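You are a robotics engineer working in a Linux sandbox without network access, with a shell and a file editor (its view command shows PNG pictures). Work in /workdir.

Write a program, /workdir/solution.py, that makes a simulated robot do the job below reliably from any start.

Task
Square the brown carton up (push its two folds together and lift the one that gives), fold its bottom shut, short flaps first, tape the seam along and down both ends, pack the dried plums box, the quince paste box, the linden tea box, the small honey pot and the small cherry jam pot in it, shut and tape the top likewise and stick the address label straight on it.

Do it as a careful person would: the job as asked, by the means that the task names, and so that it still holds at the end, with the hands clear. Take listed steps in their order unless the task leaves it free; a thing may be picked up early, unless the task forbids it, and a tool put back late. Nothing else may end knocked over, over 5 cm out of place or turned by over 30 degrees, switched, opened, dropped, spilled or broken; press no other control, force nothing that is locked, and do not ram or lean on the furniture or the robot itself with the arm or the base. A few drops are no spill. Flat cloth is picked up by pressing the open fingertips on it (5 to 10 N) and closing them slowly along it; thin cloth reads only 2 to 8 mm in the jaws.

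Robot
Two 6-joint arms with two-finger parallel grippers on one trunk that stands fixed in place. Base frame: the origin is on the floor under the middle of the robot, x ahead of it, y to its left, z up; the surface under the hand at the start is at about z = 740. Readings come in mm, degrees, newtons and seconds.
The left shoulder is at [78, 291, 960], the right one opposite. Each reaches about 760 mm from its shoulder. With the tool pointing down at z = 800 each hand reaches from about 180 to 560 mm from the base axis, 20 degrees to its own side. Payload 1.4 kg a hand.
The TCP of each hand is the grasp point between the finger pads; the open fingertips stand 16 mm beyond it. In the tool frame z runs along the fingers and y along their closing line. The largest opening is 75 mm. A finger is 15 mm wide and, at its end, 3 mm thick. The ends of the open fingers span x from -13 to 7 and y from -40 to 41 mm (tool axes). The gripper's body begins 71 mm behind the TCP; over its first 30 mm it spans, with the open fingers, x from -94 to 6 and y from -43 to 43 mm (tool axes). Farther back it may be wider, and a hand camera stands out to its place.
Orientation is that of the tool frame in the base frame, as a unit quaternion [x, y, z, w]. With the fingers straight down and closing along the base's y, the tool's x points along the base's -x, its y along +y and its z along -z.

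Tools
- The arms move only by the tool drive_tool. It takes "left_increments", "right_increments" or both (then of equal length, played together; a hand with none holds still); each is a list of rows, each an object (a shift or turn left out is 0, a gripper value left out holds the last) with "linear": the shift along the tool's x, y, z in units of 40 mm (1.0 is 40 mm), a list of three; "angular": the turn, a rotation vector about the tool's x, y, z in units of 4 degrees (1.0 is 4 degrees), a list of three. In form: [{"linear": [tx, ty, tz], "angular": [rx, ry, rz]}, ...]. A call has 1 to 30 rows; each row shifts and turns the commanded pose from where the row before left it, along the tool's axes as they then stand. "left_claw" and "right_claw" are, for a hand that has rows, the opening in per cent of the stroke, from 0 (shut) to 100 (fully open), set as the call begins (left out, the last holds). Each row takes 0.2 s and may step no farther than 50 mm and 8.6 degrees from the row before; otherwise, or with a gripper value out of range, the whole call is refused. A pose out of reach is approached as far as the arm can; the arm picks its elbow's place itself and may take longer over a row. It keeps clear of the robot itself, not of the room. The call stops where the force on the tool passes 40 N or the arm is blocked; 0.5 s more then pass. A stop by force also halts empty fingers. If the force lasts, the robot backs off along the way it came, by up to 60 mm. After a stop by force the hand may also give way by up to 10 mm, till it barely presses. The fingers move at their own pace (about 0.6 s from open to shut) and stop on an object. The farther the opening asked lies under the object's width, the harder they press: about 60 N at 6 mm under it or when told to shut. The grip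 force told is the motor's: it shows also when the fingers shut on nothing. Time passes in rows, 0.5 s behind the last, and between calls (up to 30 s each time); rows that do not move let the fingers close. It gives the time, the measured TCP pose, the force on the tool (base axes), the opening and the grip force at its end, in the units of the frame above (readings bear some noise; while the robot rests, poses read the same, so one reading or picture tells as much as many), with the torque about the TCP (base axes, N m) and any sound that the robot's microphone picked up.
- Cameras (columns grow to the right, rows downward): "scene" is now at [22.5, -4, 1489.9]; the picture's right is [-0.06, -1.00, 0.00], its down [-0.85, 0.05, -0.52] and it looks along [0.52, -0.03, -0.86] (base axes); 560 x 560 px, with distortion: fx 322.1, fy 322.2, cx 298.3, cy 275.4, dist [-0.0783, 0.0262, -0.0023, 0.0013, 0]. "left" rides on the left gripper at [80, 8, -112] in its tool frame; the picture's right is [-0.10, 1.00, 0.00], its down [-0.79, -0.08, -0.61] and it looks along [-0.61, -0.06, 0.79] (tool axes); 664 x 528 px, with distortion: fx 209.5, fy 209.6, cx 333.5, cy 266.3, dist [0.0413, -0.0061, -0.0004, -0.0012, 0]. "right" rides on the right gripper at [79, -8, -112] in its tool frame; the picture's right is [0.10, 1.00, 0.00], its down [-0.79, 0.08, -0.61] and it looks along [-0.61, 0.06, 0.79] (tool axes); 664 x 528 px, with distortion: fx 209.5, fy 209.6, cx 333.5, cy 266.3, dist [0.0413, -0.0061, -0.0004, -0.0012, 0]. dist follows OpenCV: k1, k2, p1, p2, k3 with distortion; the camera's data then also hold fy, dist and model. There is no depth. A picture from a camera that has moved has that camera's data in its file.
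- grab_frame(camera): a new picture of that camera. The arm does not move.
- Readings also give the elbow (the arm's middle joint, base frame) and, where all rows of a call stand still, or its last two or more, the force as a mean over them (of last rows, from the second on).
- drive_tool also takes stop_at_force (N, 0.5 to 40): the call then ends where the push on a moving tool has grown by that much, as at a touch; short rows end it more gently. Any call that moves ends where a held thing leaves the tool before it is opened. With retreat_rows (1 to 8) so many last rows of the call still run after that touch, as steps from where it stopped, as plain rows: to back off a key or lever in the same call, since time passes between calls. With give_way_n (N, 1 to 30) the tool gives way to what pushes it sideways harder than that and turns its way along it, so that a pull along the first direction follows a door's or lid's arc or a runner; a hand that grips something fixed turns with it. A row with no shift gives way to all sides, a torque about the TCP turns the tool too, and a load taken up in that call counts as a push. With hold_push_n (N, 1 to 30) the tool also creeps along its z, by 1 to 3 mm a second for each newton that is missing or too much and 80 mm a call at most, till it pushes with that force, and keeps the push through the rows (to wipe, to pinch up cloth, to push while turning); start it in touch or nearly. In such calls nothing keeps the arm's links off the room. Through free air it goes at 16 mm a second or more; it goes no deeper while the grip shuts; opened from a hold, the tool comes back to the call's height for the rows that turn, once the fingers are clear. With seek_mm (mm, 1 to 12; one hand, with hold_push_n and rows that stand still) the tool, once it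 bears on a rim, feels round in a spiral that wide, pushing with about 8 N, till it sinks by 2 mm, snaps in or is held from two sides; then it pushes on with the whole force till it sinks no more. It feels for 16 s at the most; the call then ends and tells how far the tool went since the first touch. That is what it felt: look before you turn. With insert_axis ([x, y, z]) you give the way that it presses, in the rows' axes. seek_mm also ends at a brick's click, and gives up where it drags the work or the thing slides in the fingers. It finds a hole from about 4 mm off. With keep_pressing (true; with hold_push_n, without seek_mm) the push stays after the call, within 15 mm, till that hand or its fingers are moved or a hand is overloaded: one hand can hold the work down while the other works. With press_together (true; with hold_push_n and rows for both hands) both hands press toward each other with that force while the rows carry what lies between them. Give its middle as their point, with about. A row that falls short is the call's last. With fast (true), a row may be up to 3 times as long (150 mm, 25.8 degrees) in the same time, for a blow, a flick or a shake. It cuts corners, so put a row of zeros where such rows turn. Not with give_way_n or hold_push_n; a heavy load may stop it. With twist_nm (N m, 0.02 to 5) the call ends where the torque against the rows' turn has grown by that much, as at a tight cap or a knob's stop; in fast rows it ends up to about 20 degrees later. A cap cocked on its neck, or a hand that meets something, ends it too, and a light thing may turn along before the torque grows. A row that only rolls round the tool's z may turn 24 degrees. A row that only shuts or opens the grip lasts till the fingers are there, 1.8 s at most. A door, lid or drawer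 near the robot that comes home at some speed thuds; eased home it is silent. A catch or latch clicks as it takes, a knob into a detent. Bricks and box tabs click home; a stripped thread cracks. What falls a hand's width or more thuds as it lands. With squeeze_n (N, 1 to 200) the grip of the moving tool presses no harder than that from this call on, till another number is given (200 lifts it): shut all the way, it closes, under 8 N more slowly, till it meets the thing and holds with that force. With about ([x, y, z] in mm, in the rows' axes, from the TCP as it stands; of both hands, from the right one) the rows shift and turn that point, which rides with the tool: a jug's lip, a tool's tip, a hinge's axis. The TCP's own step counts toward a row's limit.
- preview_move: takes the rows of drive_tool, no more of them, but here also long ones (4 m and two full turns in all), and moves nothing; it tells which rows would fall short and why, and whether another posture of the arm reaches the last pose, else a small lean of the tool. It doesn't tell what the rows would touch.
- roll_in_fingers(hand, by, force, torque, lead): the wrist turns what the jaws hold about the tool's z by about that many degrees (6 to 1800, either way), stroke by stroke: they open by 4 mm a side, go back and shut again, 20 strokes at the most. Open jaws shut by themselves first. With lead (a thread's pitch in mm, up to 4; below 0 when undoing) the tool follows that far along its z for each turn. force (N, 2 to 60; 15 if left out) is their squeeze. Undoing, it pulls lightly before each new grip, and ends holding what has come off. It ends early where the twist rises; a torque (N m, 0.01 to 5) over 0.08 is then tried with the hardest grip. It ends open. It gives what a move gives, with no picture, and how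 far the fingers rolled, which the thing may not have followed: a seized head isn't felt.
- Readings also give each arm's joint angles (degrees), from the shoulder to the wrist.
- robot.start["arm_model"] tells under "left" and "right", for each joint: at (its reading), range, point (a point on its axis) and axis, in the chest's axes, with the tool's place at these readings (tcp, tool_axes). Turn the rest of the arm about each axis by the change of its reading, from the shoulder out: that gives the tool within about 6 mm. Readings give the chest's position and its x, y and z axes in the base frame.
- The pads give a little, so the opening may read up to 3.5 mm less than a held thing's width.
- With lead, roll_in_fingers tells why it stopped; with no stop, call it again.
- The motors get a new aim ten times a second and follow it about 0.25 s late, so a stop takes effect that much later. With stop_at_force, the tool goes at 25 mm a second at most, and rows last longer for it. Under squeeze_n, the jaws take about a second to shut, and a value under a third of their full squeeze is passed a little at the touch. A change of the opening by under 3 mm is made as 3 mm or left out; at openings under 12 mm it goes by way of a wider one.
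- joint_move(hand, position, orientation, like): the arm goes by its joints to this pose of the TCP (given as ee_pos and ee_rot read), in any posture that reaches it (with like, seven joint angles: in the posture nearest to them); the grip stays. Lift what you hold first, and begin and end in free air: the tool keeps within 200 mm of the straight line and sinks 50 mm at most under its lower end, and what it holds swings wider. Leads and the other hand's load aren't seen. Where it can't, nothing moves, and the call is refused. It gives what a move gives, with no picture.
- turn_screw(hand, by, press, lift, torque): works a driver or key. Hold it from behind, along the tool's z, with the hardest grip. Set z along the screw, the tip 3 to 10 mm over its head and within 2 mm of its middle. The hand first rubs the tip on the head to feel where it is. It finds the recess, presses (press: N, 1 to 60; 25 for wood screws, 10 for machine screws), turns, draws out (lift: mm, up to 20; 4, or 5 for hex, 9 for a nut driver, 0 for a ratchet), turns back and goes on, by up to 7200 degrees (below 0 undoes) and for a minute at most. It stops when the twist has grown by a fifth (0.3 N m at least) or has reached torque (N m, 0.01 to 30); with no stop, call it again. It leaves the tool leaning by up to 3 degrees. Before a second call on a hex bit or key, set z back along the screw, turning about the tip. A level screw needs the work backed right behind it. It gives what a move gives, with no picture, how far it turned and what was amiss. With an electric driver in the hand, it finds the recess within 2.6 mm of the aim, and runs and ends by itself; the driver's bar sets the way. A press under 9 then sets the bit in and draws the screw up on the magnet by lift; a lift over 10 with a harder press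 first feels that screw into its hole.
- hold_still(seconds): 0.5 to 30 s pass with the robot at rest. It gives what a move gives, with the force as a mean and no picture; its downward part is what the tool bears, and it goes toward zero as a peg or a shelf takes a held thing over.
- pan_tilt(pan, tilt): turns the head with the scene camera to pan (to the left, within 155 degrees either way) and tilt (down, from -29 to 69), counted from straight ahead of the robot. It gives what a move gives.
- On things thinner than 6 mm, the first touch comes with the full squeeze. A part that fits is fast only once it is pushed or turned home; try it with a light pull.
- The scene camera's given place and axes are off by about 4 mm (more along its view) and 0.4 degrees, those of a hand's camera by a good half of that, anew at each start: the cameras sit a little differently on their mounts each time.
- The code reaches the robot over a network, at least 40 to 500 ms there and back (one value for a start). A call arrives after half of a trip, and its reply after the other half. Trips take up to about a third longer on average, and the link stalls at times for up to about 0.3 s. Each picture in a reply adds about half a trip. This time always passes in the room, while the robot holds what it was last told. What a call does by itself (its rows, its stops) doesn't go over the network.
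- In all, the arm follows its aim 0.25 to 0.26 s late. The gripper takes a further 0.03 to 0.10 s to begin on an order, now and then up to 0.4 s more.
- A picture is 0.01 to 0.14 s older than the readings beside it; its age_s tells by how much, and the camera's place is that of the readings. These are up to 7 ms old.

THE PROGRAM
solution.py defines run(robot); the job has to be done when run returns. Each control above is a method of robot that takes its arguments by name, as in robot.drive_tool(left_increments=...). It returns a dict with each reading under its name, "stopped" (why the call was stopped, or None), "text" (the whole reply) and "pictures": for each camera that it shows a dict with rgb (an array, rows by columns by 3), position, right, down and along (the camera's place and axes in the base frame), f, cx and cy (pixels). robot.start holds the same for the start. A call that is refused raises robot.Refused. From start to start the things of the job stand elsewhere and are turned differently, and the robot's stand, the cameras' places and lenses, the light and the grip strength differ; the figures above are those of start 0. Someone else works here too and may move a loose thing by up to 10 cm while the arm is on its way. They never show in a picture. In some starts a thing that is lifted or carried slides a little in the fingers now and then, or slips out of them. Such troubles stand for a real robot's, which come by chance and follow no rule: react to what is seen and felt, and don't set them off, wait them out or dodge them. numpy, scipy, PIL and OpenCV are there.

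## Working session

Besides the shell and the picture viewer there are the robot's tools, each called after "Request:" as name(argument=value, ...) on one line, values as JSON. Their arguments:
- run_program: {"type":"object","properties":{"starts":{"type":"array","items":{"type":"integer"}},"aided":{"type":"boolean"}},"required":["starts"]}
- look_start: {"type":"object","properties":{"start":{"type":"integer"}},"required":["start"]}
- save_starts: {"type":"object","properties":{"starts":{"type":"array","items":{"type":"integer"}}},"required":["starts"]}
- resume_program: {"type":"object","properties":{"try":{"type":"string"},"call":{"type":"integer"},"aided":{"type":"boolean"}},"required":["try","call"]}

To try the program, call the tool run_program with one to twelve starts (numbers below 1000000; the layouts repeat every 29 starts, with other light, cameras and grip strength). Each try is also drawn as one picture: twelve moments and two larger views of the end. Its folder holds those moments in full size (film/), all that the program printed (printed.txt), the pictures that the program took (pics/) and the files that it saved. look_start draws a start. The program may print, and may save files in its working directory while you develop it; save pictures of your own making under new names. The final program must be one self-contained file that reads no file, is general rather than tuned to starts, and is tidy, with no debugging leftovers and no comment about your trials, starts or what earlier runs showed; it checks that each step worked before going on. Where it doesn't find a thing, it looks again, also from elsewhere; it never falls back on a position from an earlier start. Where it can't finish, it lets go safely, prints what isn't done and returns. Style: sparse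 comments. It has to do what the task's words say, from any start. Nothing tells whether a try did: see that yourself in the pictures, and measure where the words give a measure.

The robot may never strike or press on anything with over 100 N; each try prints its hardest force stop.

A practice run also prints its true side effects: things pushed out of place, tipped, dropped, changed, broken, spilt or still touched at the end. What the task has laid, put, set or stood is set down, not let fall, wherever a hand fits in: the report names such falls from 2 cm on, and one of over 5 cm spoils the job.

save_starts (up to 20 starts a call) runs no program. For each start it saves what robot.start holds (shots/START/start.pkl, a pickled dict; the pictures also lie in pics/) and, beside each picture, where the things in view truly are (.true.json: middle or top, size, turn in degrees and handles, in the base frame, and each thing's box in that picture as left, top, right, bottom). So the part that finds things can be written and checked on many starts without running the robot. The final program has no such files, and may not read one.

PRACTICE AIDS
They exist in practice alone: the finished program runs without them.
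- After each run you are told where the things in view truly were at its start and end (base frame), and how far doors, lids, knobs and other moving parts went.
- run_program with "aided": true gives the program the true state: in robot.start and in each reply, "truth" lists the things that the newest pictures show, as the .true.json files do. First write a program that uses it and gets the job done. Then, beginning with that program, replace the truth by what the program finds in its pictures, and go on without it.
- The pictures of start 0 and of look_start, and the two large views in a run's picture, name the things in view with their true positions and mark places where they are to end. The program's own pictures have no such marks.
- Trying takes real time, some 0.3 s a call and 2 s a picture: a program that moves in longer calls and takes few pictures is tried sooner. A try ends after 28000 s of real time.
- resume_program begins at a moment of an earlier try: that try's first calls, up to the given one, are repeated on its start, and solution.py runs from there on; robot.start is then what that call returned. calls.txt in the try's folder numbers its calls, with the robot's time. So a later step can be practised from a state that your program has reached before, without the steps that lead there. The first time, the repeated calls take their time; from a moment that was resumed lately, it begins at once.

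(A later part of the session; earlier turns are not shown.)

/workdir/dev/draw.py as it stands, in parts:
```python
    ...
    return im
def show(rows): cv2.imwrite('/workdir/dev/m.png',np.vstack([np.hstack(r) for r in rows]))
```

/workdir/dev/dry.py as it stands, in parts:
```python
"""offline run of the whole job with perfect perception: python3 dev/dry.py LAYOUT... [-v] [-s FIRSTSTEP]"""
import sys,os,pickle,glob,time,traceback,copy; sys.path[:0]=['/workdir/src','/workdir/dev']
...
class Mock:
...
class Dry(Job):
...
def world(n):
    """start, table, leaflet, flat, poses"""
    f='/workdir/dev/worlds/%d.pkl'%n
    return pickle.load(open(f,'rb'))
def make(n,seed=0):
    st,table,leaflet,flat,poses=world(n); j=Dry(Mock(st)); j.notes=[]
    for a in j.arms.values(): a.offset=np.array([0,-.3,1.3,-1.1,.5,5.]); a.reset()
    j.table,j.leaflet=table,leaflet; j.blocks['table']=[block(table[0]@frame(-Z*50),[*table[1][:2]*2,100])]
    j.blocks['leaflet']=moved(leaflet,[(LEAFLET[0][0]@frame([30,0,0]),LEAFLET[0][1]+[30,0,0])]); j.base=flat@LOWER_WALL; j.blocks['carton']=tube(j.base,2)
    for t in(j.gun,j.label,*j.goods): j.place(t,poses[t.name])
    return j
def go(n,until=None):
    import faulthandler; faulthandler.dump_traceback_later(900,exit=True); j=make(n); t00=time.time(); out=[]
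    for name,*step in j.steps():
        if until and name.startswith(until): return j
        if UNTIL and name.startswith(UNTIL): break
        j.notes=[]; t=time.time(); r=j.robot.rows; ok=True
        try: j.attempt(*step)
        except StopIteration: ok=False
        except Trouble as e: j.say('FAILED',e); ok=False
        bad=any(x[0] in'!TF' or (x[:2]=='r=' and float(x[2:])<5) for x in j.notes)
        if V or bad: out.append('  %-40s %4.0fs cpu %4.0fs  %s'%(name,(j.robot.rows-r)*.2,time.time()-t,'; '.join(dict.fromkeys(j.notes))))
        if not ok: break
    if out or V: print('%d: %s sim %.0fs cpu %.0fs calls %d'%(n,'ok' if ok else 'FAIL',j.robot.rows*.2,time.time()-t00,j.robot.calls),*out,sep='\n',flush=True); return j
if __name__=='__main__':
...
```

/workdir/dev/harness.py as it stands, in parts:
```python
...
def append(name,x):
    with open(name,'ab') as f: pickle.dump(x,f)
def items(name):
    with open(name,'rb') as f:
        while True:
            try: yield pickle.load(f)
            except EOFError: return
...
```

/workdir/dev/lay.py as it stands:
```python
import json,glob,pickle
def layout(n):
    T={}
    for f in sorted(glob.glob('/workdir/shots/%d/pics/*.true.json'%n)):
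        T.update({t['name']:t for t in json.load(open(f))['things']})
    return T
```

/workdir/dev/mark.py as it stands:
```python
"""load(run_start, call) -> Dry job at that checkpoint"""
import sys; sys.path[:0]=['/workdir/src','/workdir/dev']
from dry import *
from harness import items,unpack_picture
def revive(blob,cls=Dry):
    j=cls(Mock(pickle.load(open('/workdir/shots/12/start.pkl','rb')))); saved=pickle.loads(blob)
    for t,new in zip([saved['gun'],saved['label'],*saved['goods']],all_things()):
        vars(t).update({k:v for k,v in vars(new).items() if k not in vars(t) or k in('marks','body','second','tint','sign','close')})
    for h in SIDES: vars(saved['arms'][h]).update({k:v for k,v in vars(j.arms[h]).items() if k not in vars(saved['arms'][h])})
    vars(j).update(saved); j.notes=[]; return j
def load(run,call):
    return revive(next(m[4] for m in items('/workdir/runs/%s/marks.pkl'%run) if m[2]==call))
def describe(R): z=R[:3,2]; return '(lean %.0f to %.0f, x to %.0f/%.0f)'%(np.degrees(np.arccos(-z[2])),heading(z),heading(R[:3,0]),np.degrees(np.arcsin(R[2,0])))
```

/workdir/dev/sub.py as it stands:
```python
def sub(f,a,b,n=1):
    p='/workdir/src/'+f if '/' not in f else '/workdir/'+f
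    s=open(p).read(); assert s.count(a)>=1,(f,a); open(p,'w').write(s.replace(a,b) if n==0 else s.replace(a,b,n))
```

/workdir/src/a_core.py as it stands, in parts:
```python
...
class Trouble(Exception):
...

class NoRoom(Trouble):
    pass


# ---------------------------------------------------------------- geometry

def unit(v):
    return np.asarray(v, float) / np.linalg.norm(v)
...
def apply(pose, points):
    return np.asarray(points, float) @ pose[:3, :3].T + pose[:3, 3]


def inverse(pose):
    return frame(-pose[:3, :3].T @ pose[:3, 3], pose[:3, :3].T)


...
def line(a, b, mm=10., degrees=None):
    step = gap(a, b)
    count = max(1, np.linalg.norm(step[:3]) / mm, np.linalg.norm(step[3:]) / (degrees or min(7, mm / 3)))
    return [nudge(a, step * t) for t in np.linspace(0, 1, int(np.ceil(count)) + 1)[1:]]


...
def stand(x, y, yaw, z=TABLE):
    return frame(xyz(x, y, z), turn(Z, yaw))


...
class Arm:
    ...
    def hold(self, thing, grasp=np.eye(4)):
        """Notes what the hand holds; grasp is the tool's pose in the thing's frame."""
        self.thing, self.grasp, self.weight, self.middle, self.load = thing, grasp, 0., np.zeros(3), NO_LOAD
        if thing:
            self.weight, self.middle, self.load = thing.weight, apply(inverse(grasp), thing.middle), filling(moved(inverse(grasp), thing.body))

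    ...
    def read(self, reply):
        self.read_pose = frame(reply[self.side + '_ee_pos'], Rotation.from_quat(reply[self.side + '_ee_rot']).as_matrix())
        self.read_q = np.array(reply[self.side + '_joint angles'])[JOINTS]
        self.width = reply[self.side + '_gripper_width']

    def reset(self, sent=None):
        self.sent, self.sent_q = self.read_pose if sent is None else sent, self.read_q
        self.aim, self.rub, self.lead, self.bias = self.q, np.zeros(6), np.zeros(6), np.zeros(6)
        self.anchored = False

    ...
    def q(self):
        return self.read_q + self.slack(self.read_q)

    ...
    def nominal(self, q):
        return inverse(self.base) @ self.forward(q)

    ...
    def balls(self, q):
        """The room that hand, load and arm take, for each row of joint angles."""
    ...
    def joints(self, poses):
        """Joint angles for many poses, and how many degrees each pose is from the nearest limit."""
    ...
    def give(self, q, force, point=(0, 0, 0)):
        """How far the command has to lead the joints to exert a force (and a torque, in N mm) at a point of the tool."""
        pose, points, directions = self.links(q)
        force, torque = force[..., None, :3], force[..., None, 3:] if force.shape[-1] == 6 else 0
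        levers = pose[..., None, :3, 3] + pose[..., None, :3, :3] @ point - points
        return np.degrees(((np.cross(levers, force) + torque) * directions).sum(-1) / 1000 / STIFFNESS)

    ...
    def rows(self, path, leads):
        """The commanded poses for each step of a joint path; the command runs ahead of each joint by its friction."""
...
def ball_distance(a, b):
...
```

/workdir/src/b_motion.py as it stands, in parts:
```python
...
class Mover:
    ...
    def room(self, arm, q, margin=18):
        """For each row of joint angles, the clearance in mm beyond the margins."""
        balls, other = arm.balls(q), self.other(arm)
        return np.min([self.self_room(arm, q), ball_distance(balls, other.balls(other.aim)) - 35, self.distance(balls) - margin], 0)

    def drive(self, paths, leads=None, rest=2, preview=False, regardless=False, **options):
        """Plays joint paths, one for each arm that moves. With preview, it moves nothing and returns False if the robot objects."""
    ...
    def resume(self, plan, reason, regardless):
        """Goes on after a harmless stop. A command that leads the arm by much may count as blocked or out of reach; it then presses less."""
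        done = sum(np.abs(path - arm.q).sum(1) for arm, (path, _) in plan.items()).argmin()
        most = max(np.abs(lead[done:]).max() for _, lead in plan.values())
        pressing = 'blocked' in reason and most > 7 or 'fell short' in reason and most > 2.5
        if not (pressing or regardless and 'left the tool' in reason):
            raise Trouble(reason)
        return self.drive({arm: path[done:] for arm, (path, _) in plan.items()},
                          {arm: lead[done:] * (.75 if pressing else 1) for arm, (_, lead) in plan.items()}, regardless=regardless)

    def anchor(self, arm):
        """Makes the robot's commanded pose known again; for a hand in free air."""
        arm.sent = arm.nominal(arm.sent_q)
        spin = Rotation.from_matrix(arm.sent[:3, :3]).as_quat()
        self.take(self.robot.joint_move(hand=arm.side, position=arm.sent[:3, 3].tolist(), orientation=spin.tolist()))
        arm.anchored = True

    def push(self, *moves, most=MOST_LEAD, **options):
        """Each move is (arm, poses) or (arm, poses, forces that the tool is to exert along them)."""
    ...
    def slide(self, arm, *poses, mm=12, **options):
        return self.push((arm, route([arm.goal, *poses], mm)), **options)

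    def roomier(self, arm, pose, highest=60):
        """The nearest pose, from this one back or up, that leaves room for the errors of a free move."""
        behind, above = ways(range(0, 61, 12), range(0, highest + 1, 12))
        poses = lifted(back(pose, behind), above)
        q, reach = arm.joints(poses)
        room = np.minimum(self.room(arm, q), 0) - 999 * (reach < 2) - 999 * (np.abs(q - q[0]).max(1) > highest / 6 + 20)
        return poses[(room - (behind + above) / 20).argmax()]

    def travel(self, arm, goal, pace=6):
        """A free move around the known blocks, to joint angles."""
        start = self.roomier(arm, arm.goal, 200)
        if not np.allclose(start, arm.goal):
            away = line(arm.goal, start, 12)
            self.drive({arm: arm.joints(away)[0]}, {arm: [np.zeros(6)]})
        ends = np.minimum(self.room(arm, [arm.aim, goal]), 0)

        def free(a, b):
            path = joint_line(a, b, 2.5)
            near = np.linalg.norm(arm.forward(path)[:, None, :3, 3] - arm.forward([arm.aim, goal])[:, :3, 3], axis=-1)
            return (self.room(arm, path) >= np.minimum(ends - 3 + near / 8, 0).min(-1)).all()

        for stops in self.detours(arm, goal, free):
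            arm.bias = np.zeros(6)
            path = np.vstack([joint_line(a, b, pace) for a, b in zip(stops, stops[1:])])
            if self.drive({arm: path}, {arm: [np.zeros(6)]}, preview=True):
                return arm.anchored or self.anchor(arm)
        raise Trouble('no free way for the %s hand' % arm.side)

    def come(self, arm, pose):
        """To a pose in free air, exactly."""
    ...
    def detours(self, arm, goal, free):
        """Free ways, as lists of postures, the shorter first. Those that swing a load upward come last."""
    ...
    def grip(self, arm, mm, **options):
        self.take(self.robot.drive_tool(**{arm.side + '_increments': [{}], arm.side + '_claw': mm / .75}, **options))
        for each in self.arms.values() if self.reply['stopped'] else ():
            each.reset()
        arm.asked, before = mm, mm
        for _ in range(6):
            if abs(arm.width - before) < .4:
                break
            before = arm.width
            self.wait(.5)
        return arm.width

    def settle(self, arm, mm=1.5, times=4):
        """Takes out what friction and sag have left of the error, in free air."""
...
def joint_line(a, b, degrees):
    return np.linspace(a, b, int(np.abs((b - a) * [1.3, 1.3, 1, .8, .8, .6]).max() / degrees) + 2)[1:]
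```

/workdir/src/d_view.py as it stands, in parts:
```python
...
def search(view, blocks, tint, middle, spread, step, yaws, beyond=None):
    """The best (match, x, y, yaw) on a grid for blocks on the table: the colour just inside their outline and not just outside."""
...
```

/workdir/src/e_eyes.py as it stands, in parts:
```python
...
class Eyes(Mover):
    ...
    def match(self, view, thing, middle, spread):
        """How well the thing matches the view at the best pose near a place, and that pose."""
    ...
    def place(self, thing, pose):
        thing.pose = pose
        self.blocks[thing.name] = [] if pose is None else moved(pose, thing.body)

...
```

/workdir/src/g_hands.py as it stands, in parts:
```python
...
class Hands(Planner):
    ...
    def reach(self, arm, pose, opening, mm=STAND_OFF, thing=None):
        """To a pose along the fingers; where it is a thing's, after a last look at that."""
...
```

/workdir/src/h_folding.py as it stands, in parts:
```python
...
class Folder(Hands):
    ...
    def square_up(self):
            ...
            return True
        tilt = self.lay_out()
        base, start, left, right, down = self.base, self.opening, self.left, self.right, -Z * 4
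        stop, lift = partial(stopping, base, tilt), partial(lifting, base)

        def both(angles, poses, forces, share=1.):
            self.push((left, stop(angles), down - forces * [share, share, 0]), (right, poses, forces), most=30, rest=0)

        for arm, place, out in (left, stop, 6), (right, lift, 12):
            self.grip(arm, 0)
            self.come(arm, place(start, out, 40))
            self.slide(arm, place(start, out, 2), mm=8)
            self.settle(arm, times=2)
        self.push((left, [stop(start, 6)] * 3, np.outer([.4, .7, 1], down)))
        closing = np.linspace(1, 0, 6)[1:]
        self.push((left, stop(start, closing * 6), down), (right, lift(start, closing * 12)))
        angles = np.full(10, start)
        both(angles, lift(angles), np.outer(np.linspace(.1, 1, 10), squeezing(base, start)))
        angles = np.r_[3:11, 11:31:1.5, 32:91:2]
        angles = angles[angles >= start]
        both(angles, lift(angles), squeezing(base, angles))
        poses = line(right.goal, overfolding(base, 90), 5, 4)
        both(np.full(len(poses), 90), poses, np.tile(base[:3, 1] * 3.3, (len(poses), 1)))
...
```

```bash
cd /workdir; export OMP_NUM_THREADS=1 OPENBLAS_NUM_THREADS=1; cat > /tmp/e6.py <<'E'
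import sys; sys.path[:0]=['/workdir/dev']
from sub import sub
sub('h_folding.py','''        for arm, place, out in (left, stop, 6), (right, lift, 12):
            self.grip(arm, 0)
            self.come(arm, place(start, out, 40))
            self.slide(arm, place(start, out, 2), mm=8)
            self.settle(arm, times=2)
        self.push((left, [stop(start, 6)] * 3, np.outer([.4, .7, 1], down)))
''','''        for arm, place, out, up in (left, stop, 6, 9), (right, lift, 12, 2):
            self.grip(arm, 0)
            self.come(arm, place(start, out, 40))
            self.slide(arm, place(start, out, up), mm=8)
            self.settle(arm, times=2)
        self.push((left, stop(start, 6, np.array([6, 3, 1, 0, 0, 0])), np.outer([0, 0, 0, .4, .7, 1], down)))
''')
sub('b_motion.py','''        room = np.minimum(self.room(arm, q), 0) - 999 * (reach < 2) - 999 * (np.abs(q - q[0]).max(1) > highest / 6 + 20)
''','''        room = np.minimum(self.room(arm, q), 0) + np.minimum(reach - 6, 0) - 999 * ((reach < 2) | (np.abs(q - q[0]).max(1) > highest / 6 + 20))
''')
sub('b_motion.py','''            away = line(arm.goal, start, 12)
            self.drive({arm: arm.joints(away)[0]}, {arm: [np.zeros(6)]})
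''','''            with suppress(FellShort):
                self.drive({arm: arm.joints(line(arm.goal, start, 12))[0]}, {arm: [np.zeros(6)]})
''')
sub('b_motion.py','''        for stops in self.detours(arm, goal, free):
            arm.bias = np.zeros(6)
            path = np.vstack([joint_line(a, b, pace) for a, b in zip(stops, stops[1:])])
            if self.drive({arm: path}, {arm: [np.zeros(6)]}, preview=True):
                return arm.anchored or self.anchor(arm)
        raise''','''        for stops in itertools.islice(self.detours(arm, goal, free), 16):
            arm.bias = np.zeros(6)
            path = np.vstack([joint_line(a, b, pace) for a, b in zip(stops, stops[1:])])
            if self.drive({arm: path}, {arm: [np.zeros(6)]}, preview=True):
                return arm.anchored or self.anchor(arm)
            if not arm.anchored:
                self.anchor(arm, arm.joints(start)[0])
                return self.travel(arm, goal, pace)
        raise''')
sub('b_motion.py','''    def anchor(self, arm):
        """Makes the robot's commanded pose known again; for a hand in free air."""
        arm.sent = arm.nominal(arm.sent_q)
''','''    def anchor(self, arm, q=None):
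        """Makes the robot's commanded pose known again, here or close by; for a hand in free air."""
        if q is not None:
            arm.rows([np.clip(q, *(arm.limits + arm.offset[:, None] + [8, -4]).T)], [np.zeros(6)])
        arm.sent = arm.nominal(arm.sent_q)
''')
sub('b_motion.py','''            raise Trouble(reason)
''','''            raise (FellShort if 'fell short' in reason else Trouble)(reason)
''')
sub('a_core.py','''class NoRoom(Trouble):
    pass
''','''class NoRoom(Trouble):
    pass


class FellShort(Trouble):
    pass
''')
sub('b_motion.py','''            each.reset()
        arm.asked''','''            each.reset()
        arm.anchored &= 'out of reach' not in self.reply['text']
        arm.asked''')
E
python3 /tmp/e6.py; grep -h "TEXT" runs/09[78]_*/log.txt | grep -o -E "\(row [0-9]+: [^;]*; short by [0-9.]+ mm and [0-9.]+" | sed -E 's/\(row [0-9]+: //' | sort | uniq -c | sort -rn | head -30; for f in runs/098_*/trace.pkl; do python3 - $f <<'E'
import pickle,sys,re
T={t[0]:t for t in pickle.load(open(sys.argv[1],'rb'))}
import numpy as np
for l in open(sys.argv[1].replace('trace.pkl','log.txt')):
    m=re.match(r' *TEXT (\d+) (\w+) hand out of reach.*?\(row \d+: (.*)',l)
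    if m and int(m[1]) in T: t=T[int(m[1])]; a=t[3][m[2]]; print(sys.argv[1][9:17],m[1],m[2][0],m[3][:75],t[2][:36],a[0].round(),a[1].round())
E
done | head -40
```

```text
      1 the arm would meet the robot's body; short by 5.0 mm and 0.0
      1 the arm would meet the robot's body; short by 3.0 mm and 3.0
      1 the arm would meet the other arm; short by 5.0 mm and 0.0
      1 the arm would meet the other arm; short by 22.0 mm and 4.0
      1 the arm would meet the other arm; short by 21.0 mm and 3.0
      1 the arm would meet the other arm; short by 20.0 mm and 3.0
      1 the arm can't take that pose from this posture; short by 8.0 mm and 1.0
      1 the arm can't take that pose from this posture; short by 7.0 mm and 1.0
      1 the arm can't take that pose from this posture; short by 5.0 mm and 3.0
      1 the arm can't take that pose from this posture; short by 5.0 mm and 2.0
      1 the arm can't take that pose from this posture; short by 0.0 mm and 3.0
      1 joint 4 at its end (1 is at the shoulder); short by 4.0 mm and 0.0
start22/ 1169 l the arm would meet the other arm; short by 5.0 mm and 0.0 degrees) lay_tape:168<tape_up:198<attempt:247 [ 24.  54.  69.  32.  33. -38.] [0. 0. 0. 0. 0. 0.]
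start9/t 510 l the arm can't take that pose from this posture; short by 0.0 mm and 3.0 deg release:70<carry:211<ready:230<tape_ [ 52.  51.  49.  51. 126. -10.] [0. 0. 0. 0. 0. 0.]
start9/t 512 l joint 4 at its end (1 is at the shoulder); short by 4.0 mm and 0.0 degrees) park:117<locate:248<see_box:274<read [ 56.  51.  29.  74. 128.  -5.] [0. 0. 0. 0. 0. 0.]
start9/t 516 l the arm can't take that pose from this posture; short by 8.0 mm and 1.0 deg let_go:233<attempt:251 [ 57.  57.  18.  78. 129.  -5.] [0. 0. 0. 0. 0. 0.]
start9/t 2284 l the arm can't take that pose from this posture; short by 7.0 mm and 1.0 deg let_go:233<attempt:251 [ 57.  57.  18.  79. 130.  -5.] [0. 0. 0. 0. 0. 0.]
start9/t 4029 l the arm can't take that pose from this posture; short by 5.0 mm and 2.0 deg let_go:233<attempt:251 [ 58.  58.  16.  80. 130.  -5.] [0. 0. 0. 0. 0. 0.]
start9/t 4033 l the arm can't take that pose from this posture; short by 5.0 mm and 3.0 deg park:117<let_go:240<attempt:251 [ 58.  59.  14.  83. 131.  -5.] [0. 0. 0. 0. 0. 0.]
```

```bash
cd /workdir; export OMP_NUM_THREADS=1 OPENBLAS_NUM_THREADS=1; cat > /tmp/a1.py <<'E'
import sys; sys.path[:0]=['/workdir/src','/workdir/dev']
from mark import *
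for run in '098_start22','098_start11','098_start12','098_start20','098_start13','098_start9':
    M=list(items('/workdir/runs/%s/marks.pkl'%run)); j=revive(M[-1][4]); T=pickle.load(open('/workdir/runs/%s/trace.pkl'%run,'rb')); out=[]
    for t in T:
        if not re.search(r'lay_tape:1(6[7-9]|7[0-4])',t[2]): continue
        B={}
        for h,a in j.arms.items():
            aim,lead,q,w,*_=t[3][h]; a.hold(None); a.width=w
            if h=='right':
                a.hold(j.gun,TAPING_GRASP); lead=lead+a.give(aim,Z*a.weight,a.middle); a.hold(None)
            def nom(q):
                b=a.balls(q-a.offset); b[...,:3]=apply(inverse(a.base),b[...,:3]); return b
            B[h]=a.balls(aim),a.balls(aim+lead*1.15),nom(aim+lead*1.15),nom(q)
        out.append((t[0],*[ball_distance(l,r)[0] for l,r in zip(B['left'],B['right'])]))
    o=np.array(out)
    for g in np.split(o,np.flatnonzero(np.diff(o[:,0])>30)+1): print(run,g[0,0],g[-1,0],'true, sent, nominal sent, nominal read',g[:,1:].min(0))
E
python3 /tmp/a1.py
```

```text
098_start22 654.0 677.0 true, sent, nominal sent, nominal read [47.3 38.2 36.2 46.7]
098_start22 1163.0 1169.0 true, sent, nominal sent, nominal read [55.4 43.  43.6 53.1]
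098_start22 1296.0 1319.0 true, sent, nominal sent, nominal read [47.6 29.9 25.8 43.2]
098_start22 1416.0 1438.0 true, sent, nominal sent, nominal read [51.1 33.  27.8 50.8]
098_start11 505.0 531.0 true, sent, nominal sent, nominal read [46.6 35.1 37.5 50.3]
098_start11 977.0 999.0 true, sent, nominal sent, nominal read [82.2 65.5 67.4 84.4]
098_start12 561.0 585.0 true, sent, nominal sent, nominal read [45.6 43.9 38.7 42.1]
098_start12 1058.0 1082.0 true, sent, nominal sent, nominal read [49.1 40.2 35.4 42.1]
098_start20 566.0 588.0 true, sent, nominal sent, nominal read [50.8 43.  48.9 55.9]
098_start20 1087.0 1109.0 true, sent, nominal sent, nominal read [43.  25.1 30.  48. ]
098_start13 577.0 603.0 true, sent, nominal sent, nominal read [77.1 64.2 65.3 74.7]
098_start9 4200.0 4222.0 true, sent, nominal sent, nominal read [44.6 40.4 32.1 43.3]
098_start9 4686.0 4708.0 true, sent, nominal sent, nominal read [57.5 42.2 39.5 55.8]
```

```bash
cd /workdir; export OMP_NUM_THREADS=1 OPENBLAS_NUM_THREADS=1; python3 - <<'E'
s=open('dev/dry.py').read()
s=s.replace('''    st,table,leaflet,flat,poses=world(n); j=Dry(Mock(st)); j.notes=[]
    for a in j.arms.values(): a.offset=np.array([0,-.3,1.3,-1.1,.5,5.]); a.reset()
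''','''    st,table,leaflet,flat,poses=world(n%29); j=Dry(Mock(st)); j.notes=[]; rng=np.random.default_rng(n)
    for a in j.arms.values(): a.offset=np.array([0,-.3,1.3,-1.1,.5,5.]) if n<29 else rng.normal(size=6)*[.3,.5,.7,2.5,1,3]; a.reset()
    if n>=29:
        S=stand(*rng.uniform(-1,1,3)*[20,20,1],0); table=(S@table[0],table[1]); leaflet=S@leaflet; flat=S@flat; poses={k:S@v for k,v in poses.items()}
''')
s=s.replace("print('%d: %s sim %.0fs cpu %.0fs calls %d'%(n,","print('%d (%d): %s sim %.0fs cpu %.0fs calls %d'%(n,n%29,")
s=s.replace("    if out or V: print","    if True: print")
open('dev/dry.py','w').write(s)
E
timeout 2400 python3 dev/dry.py 4 13 8 19 3 22 7 28 5 16 6 21 33 42 37 32 51 36 62 71 66 61 > /tmp/dry1.txt 2>&1 &
sleep 575; cut -c1-250 /tmp/dry1.txt
```

```text
4 (4): ok sim 1512s cpu 62s calls 458
  stick the label on                        160s cpu   15s  drag [450. -30. 120.]; r=5; ! take_label left address label -0; label [-0. 33.]
13 (13): ok sim 1520s cpu 69s calls 461
  tape the bottom                           216s cpu   32s  carry [ 415. -120.  126.]; r=9; ! roll arms 17; ! roll arms 21; ! roll arms 19; ! lean_on arms 19; ! lay_tape arms 20; put [ 215. -535.   10.]
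8 (8): ok sim 1539s cpu 46s calls 465
19 (19): ok sim 1547s cpu 53s calls 469
3 (3): ok sim 1598s cpu 51s calls 478
  stick the label on                        160s cpu    4s  drag [420. -45. 126.]; r=17; ! take_label left address label 1; label [ -0. -33.]
22 (22): ok sim 1545s cpu 60s calls 469
7 (7): ok sim 1529s cpu 62s calls 461
  stick the label on                        166s cpu   19s  drag [450. -15. 120.]; r=5; ! take_label left address label 0; label [  0. -33.]
28 (28): ok sim 1544s cpu 62s calls 462
5 (5): ok sim 1526s cpu 41s calls 465
16 (16): ok sim 1607s cpu 52s calls 488
6 (6): ok sim 1588s cpu 46s calls 489
21 (21): ok sim 1508s cpu 53s calls 457
  stick the label on                        156s cpu    3s  drag [435.  15. 108.]; r=15; ! take_label left address label 1; label [  0. -33.]
33 (4): ok sim 1584s cpu 61s calls 476
  stick the label on                        158s cpu   15s  drag [450. -45. 120.]; r=5; ! take_label left address label -0; label [ 0. 33.]
42 (13): ok sim 1542s cpu 48s calls 465
37 (8): ok sim 1553s cpu 37s calls 466
  tape the top                              188s cpu    4s  r=12; ! roll arms 22; ! lean_on arms 22; ! lay_tape arms 21; put [ 425. -565.   40.]
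32 (3): ok sim 1640s cpu 49s calls 498
  stick the label on                        158s cpu    4s  drag [435. -60. 120.]; r=17; ! take_label left address label 1; label [  0. -33.]
51 (22): ok sim 1481s cpu 53s calls 450
  stick the label on                        164s cpu   13s  drag [450.  15. 114.]; r=6; ! take_label left address label 1; label [  0. -33.]
36 (7): ok sim 1503s cpu 45s calls 453
  stick the label on                        160s cpu    3s  drag [450.   0. 120.]; r=15; ! take_label left address label 1; label [  0. -33.]
62 (4): ok sim 1515s cpu 66s calls 458
  move the dried plums box out of the way    30s cpu    1s  ! drag left self -5; drag [284. 295.  90.]
  stick the label on                        164s cpu   15s  drag [450. -30. 120.]; r=5; ! take_label left address label -0; label [-0. 33.]
71 (13): ok sim 1524s cpu 42s calls 463
66 (8): ok sim 1571s cpu 41s calls 471
  tape the top                              222s cpu    5s  carry [ 505. -135.  132.]; r=12; ! roll arms 22; ! lean_on arms 22; ! lay_tape arms 21; put [ 410. -565.   30.]
```

```bash
cd /workdir; ls; wc -l src/*.py; cat solution.py; cat /tmp/dry1.txt | tail -40; ps aux | grep python | head
```

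```text
dev
old
pics
runs
shots
solution.py
src
start0
   376 src/a_core.py
   209 src/b_motion.py
    58 src/c_carton.py
   224 src/d_view.py
   340 src/e_eyes.py
   151 src/f_plan.py
   277 src/g_hands.py
   272 src/h_folding.py
   249 src/i_taping.py
   287 src/j_job.py
  2443 total
import sys; sys.path[:0]=['/workdir/src','/workdir/dev']
from harness import *
def run(robot): main(robot,most=6,seconds=3300)
4 (4): ok sim 1512s cpu 62s calls 458
  stick the label on                        160s cpu   15s  drag [450. -30. 120.]; r=5; ! take_label left address label -0; label [-0. 33.]
13 (13): ok sim 1520s cpu 69s calls 461
  tape the bottom                           216s cpu   32s  carry [ 415. -120.  126.]; r=9; ! roll arms 17; ! roll arms 21; ! roll arms 19; ! lean_on arms 19; ! lay_tape arms 20; put [ 215. -535.   10.]
8 (8): ok sim 1539s cpu 46s calls 465
19 (19): ok sim 1547s cpu 53s calls 469
3 (3): ok sim 1598s cpu 51s calls 478
  stick the label on                        160s cpu    4s  drag [420. -45. 126.]; r=17; ! take_label left address label 1; label [ -0. -33.]
22 (22): ok sim 1545s cpu 60s calls 469
7 (7): ok sim 1529s cpu 62s calls 461
  stick the label on                        166s cpu   19s  drag [450. -15. 120.]; r=5; ! take_label left address label 0; label [  0. -33.]
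28 (28): ok sim 1544s cpu 62s calls 462
5 (5): ok sim 1526s cpu 41s calls 465
16 (16): ok sim 1607s cpu 52s calls 488
6 (6): ok sim 1588s cpu 46s calls 489
21 (21): ok sim 1508s cpu 53s calls 457
  stick the label on                        156s cpu    3s  drag [435.  15. 108.]; r=15; ! take_label left address label 1; label [  0. -33.]
33 (4): ok sim 1584s cpu 61s calls 476
  stick the label on                        158s cpu   15s  drag [450. -45. 120.]; r=5; ! take_label left address label -0; label [ 0. 33.]
42 (13): ok sim 1542s cpu 48s calls 465
37 (8): ok sim 1553s cpu 37s calls 466
  tape the top                              188s cpu    4s  r=12; ! roll arms 22; ! lean_on arms 22; ! lay_tape arms 21; put [ 425. -565.   40.]
32 (3): ok sim 1640s cpu 49s calls 498
  stick the label on                        158s cpu    4s  drag [435. -60. 120.]; r=17; ! take_label left address label 1; label [  0. -33.]
51 (22): ok sim 1481s cpu 53s calls 450
  stick the label on                        164s cpu   13s  drag [450.  15. 114.]; r=6; ! take_label left address label 1; label [  0. -33.]
36 (7): ok sim 1503s cpu 45s calls 453
  stick the label on                        160s cpu    3s  drag [450.   0. 120.]; r=15; ! take_label left address label 1; label [  0. -33.]
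62 (4): ok sim 1515s cpu 66s calls 458
  move the dried plums box out of the way    30s cpu    1s  ! drag left self -5; drag [284. 295.  90.]
  stick the label on                        164s cpu   15s  drag [450. -30. 120.]; r=5; ! take_label left address label -0; label [-0. 33.]
71 (13): ok sim 1524s cpu 42s calls 463
66 (8): ok sim 1571s cpu 41s calls 471
  tape the top                              222s cpu    5s  carry [ 505. -135.  132.]; r=12; ! roll arms 22; ! lean_on arms 22; ! lay_tape arms 21; put [ 410. -565.   30.]
61 (3): ok sim 1648s cpu 49s calls 493
  stick the label on                        158s cpu    4s  drag [420. -75. 120.]; r=16; ! take_label left address label 1; label [  0. -33.]
agent     7135  0.0  0.0   4320  2628 ?        S    10:26   0:00 grep python
```

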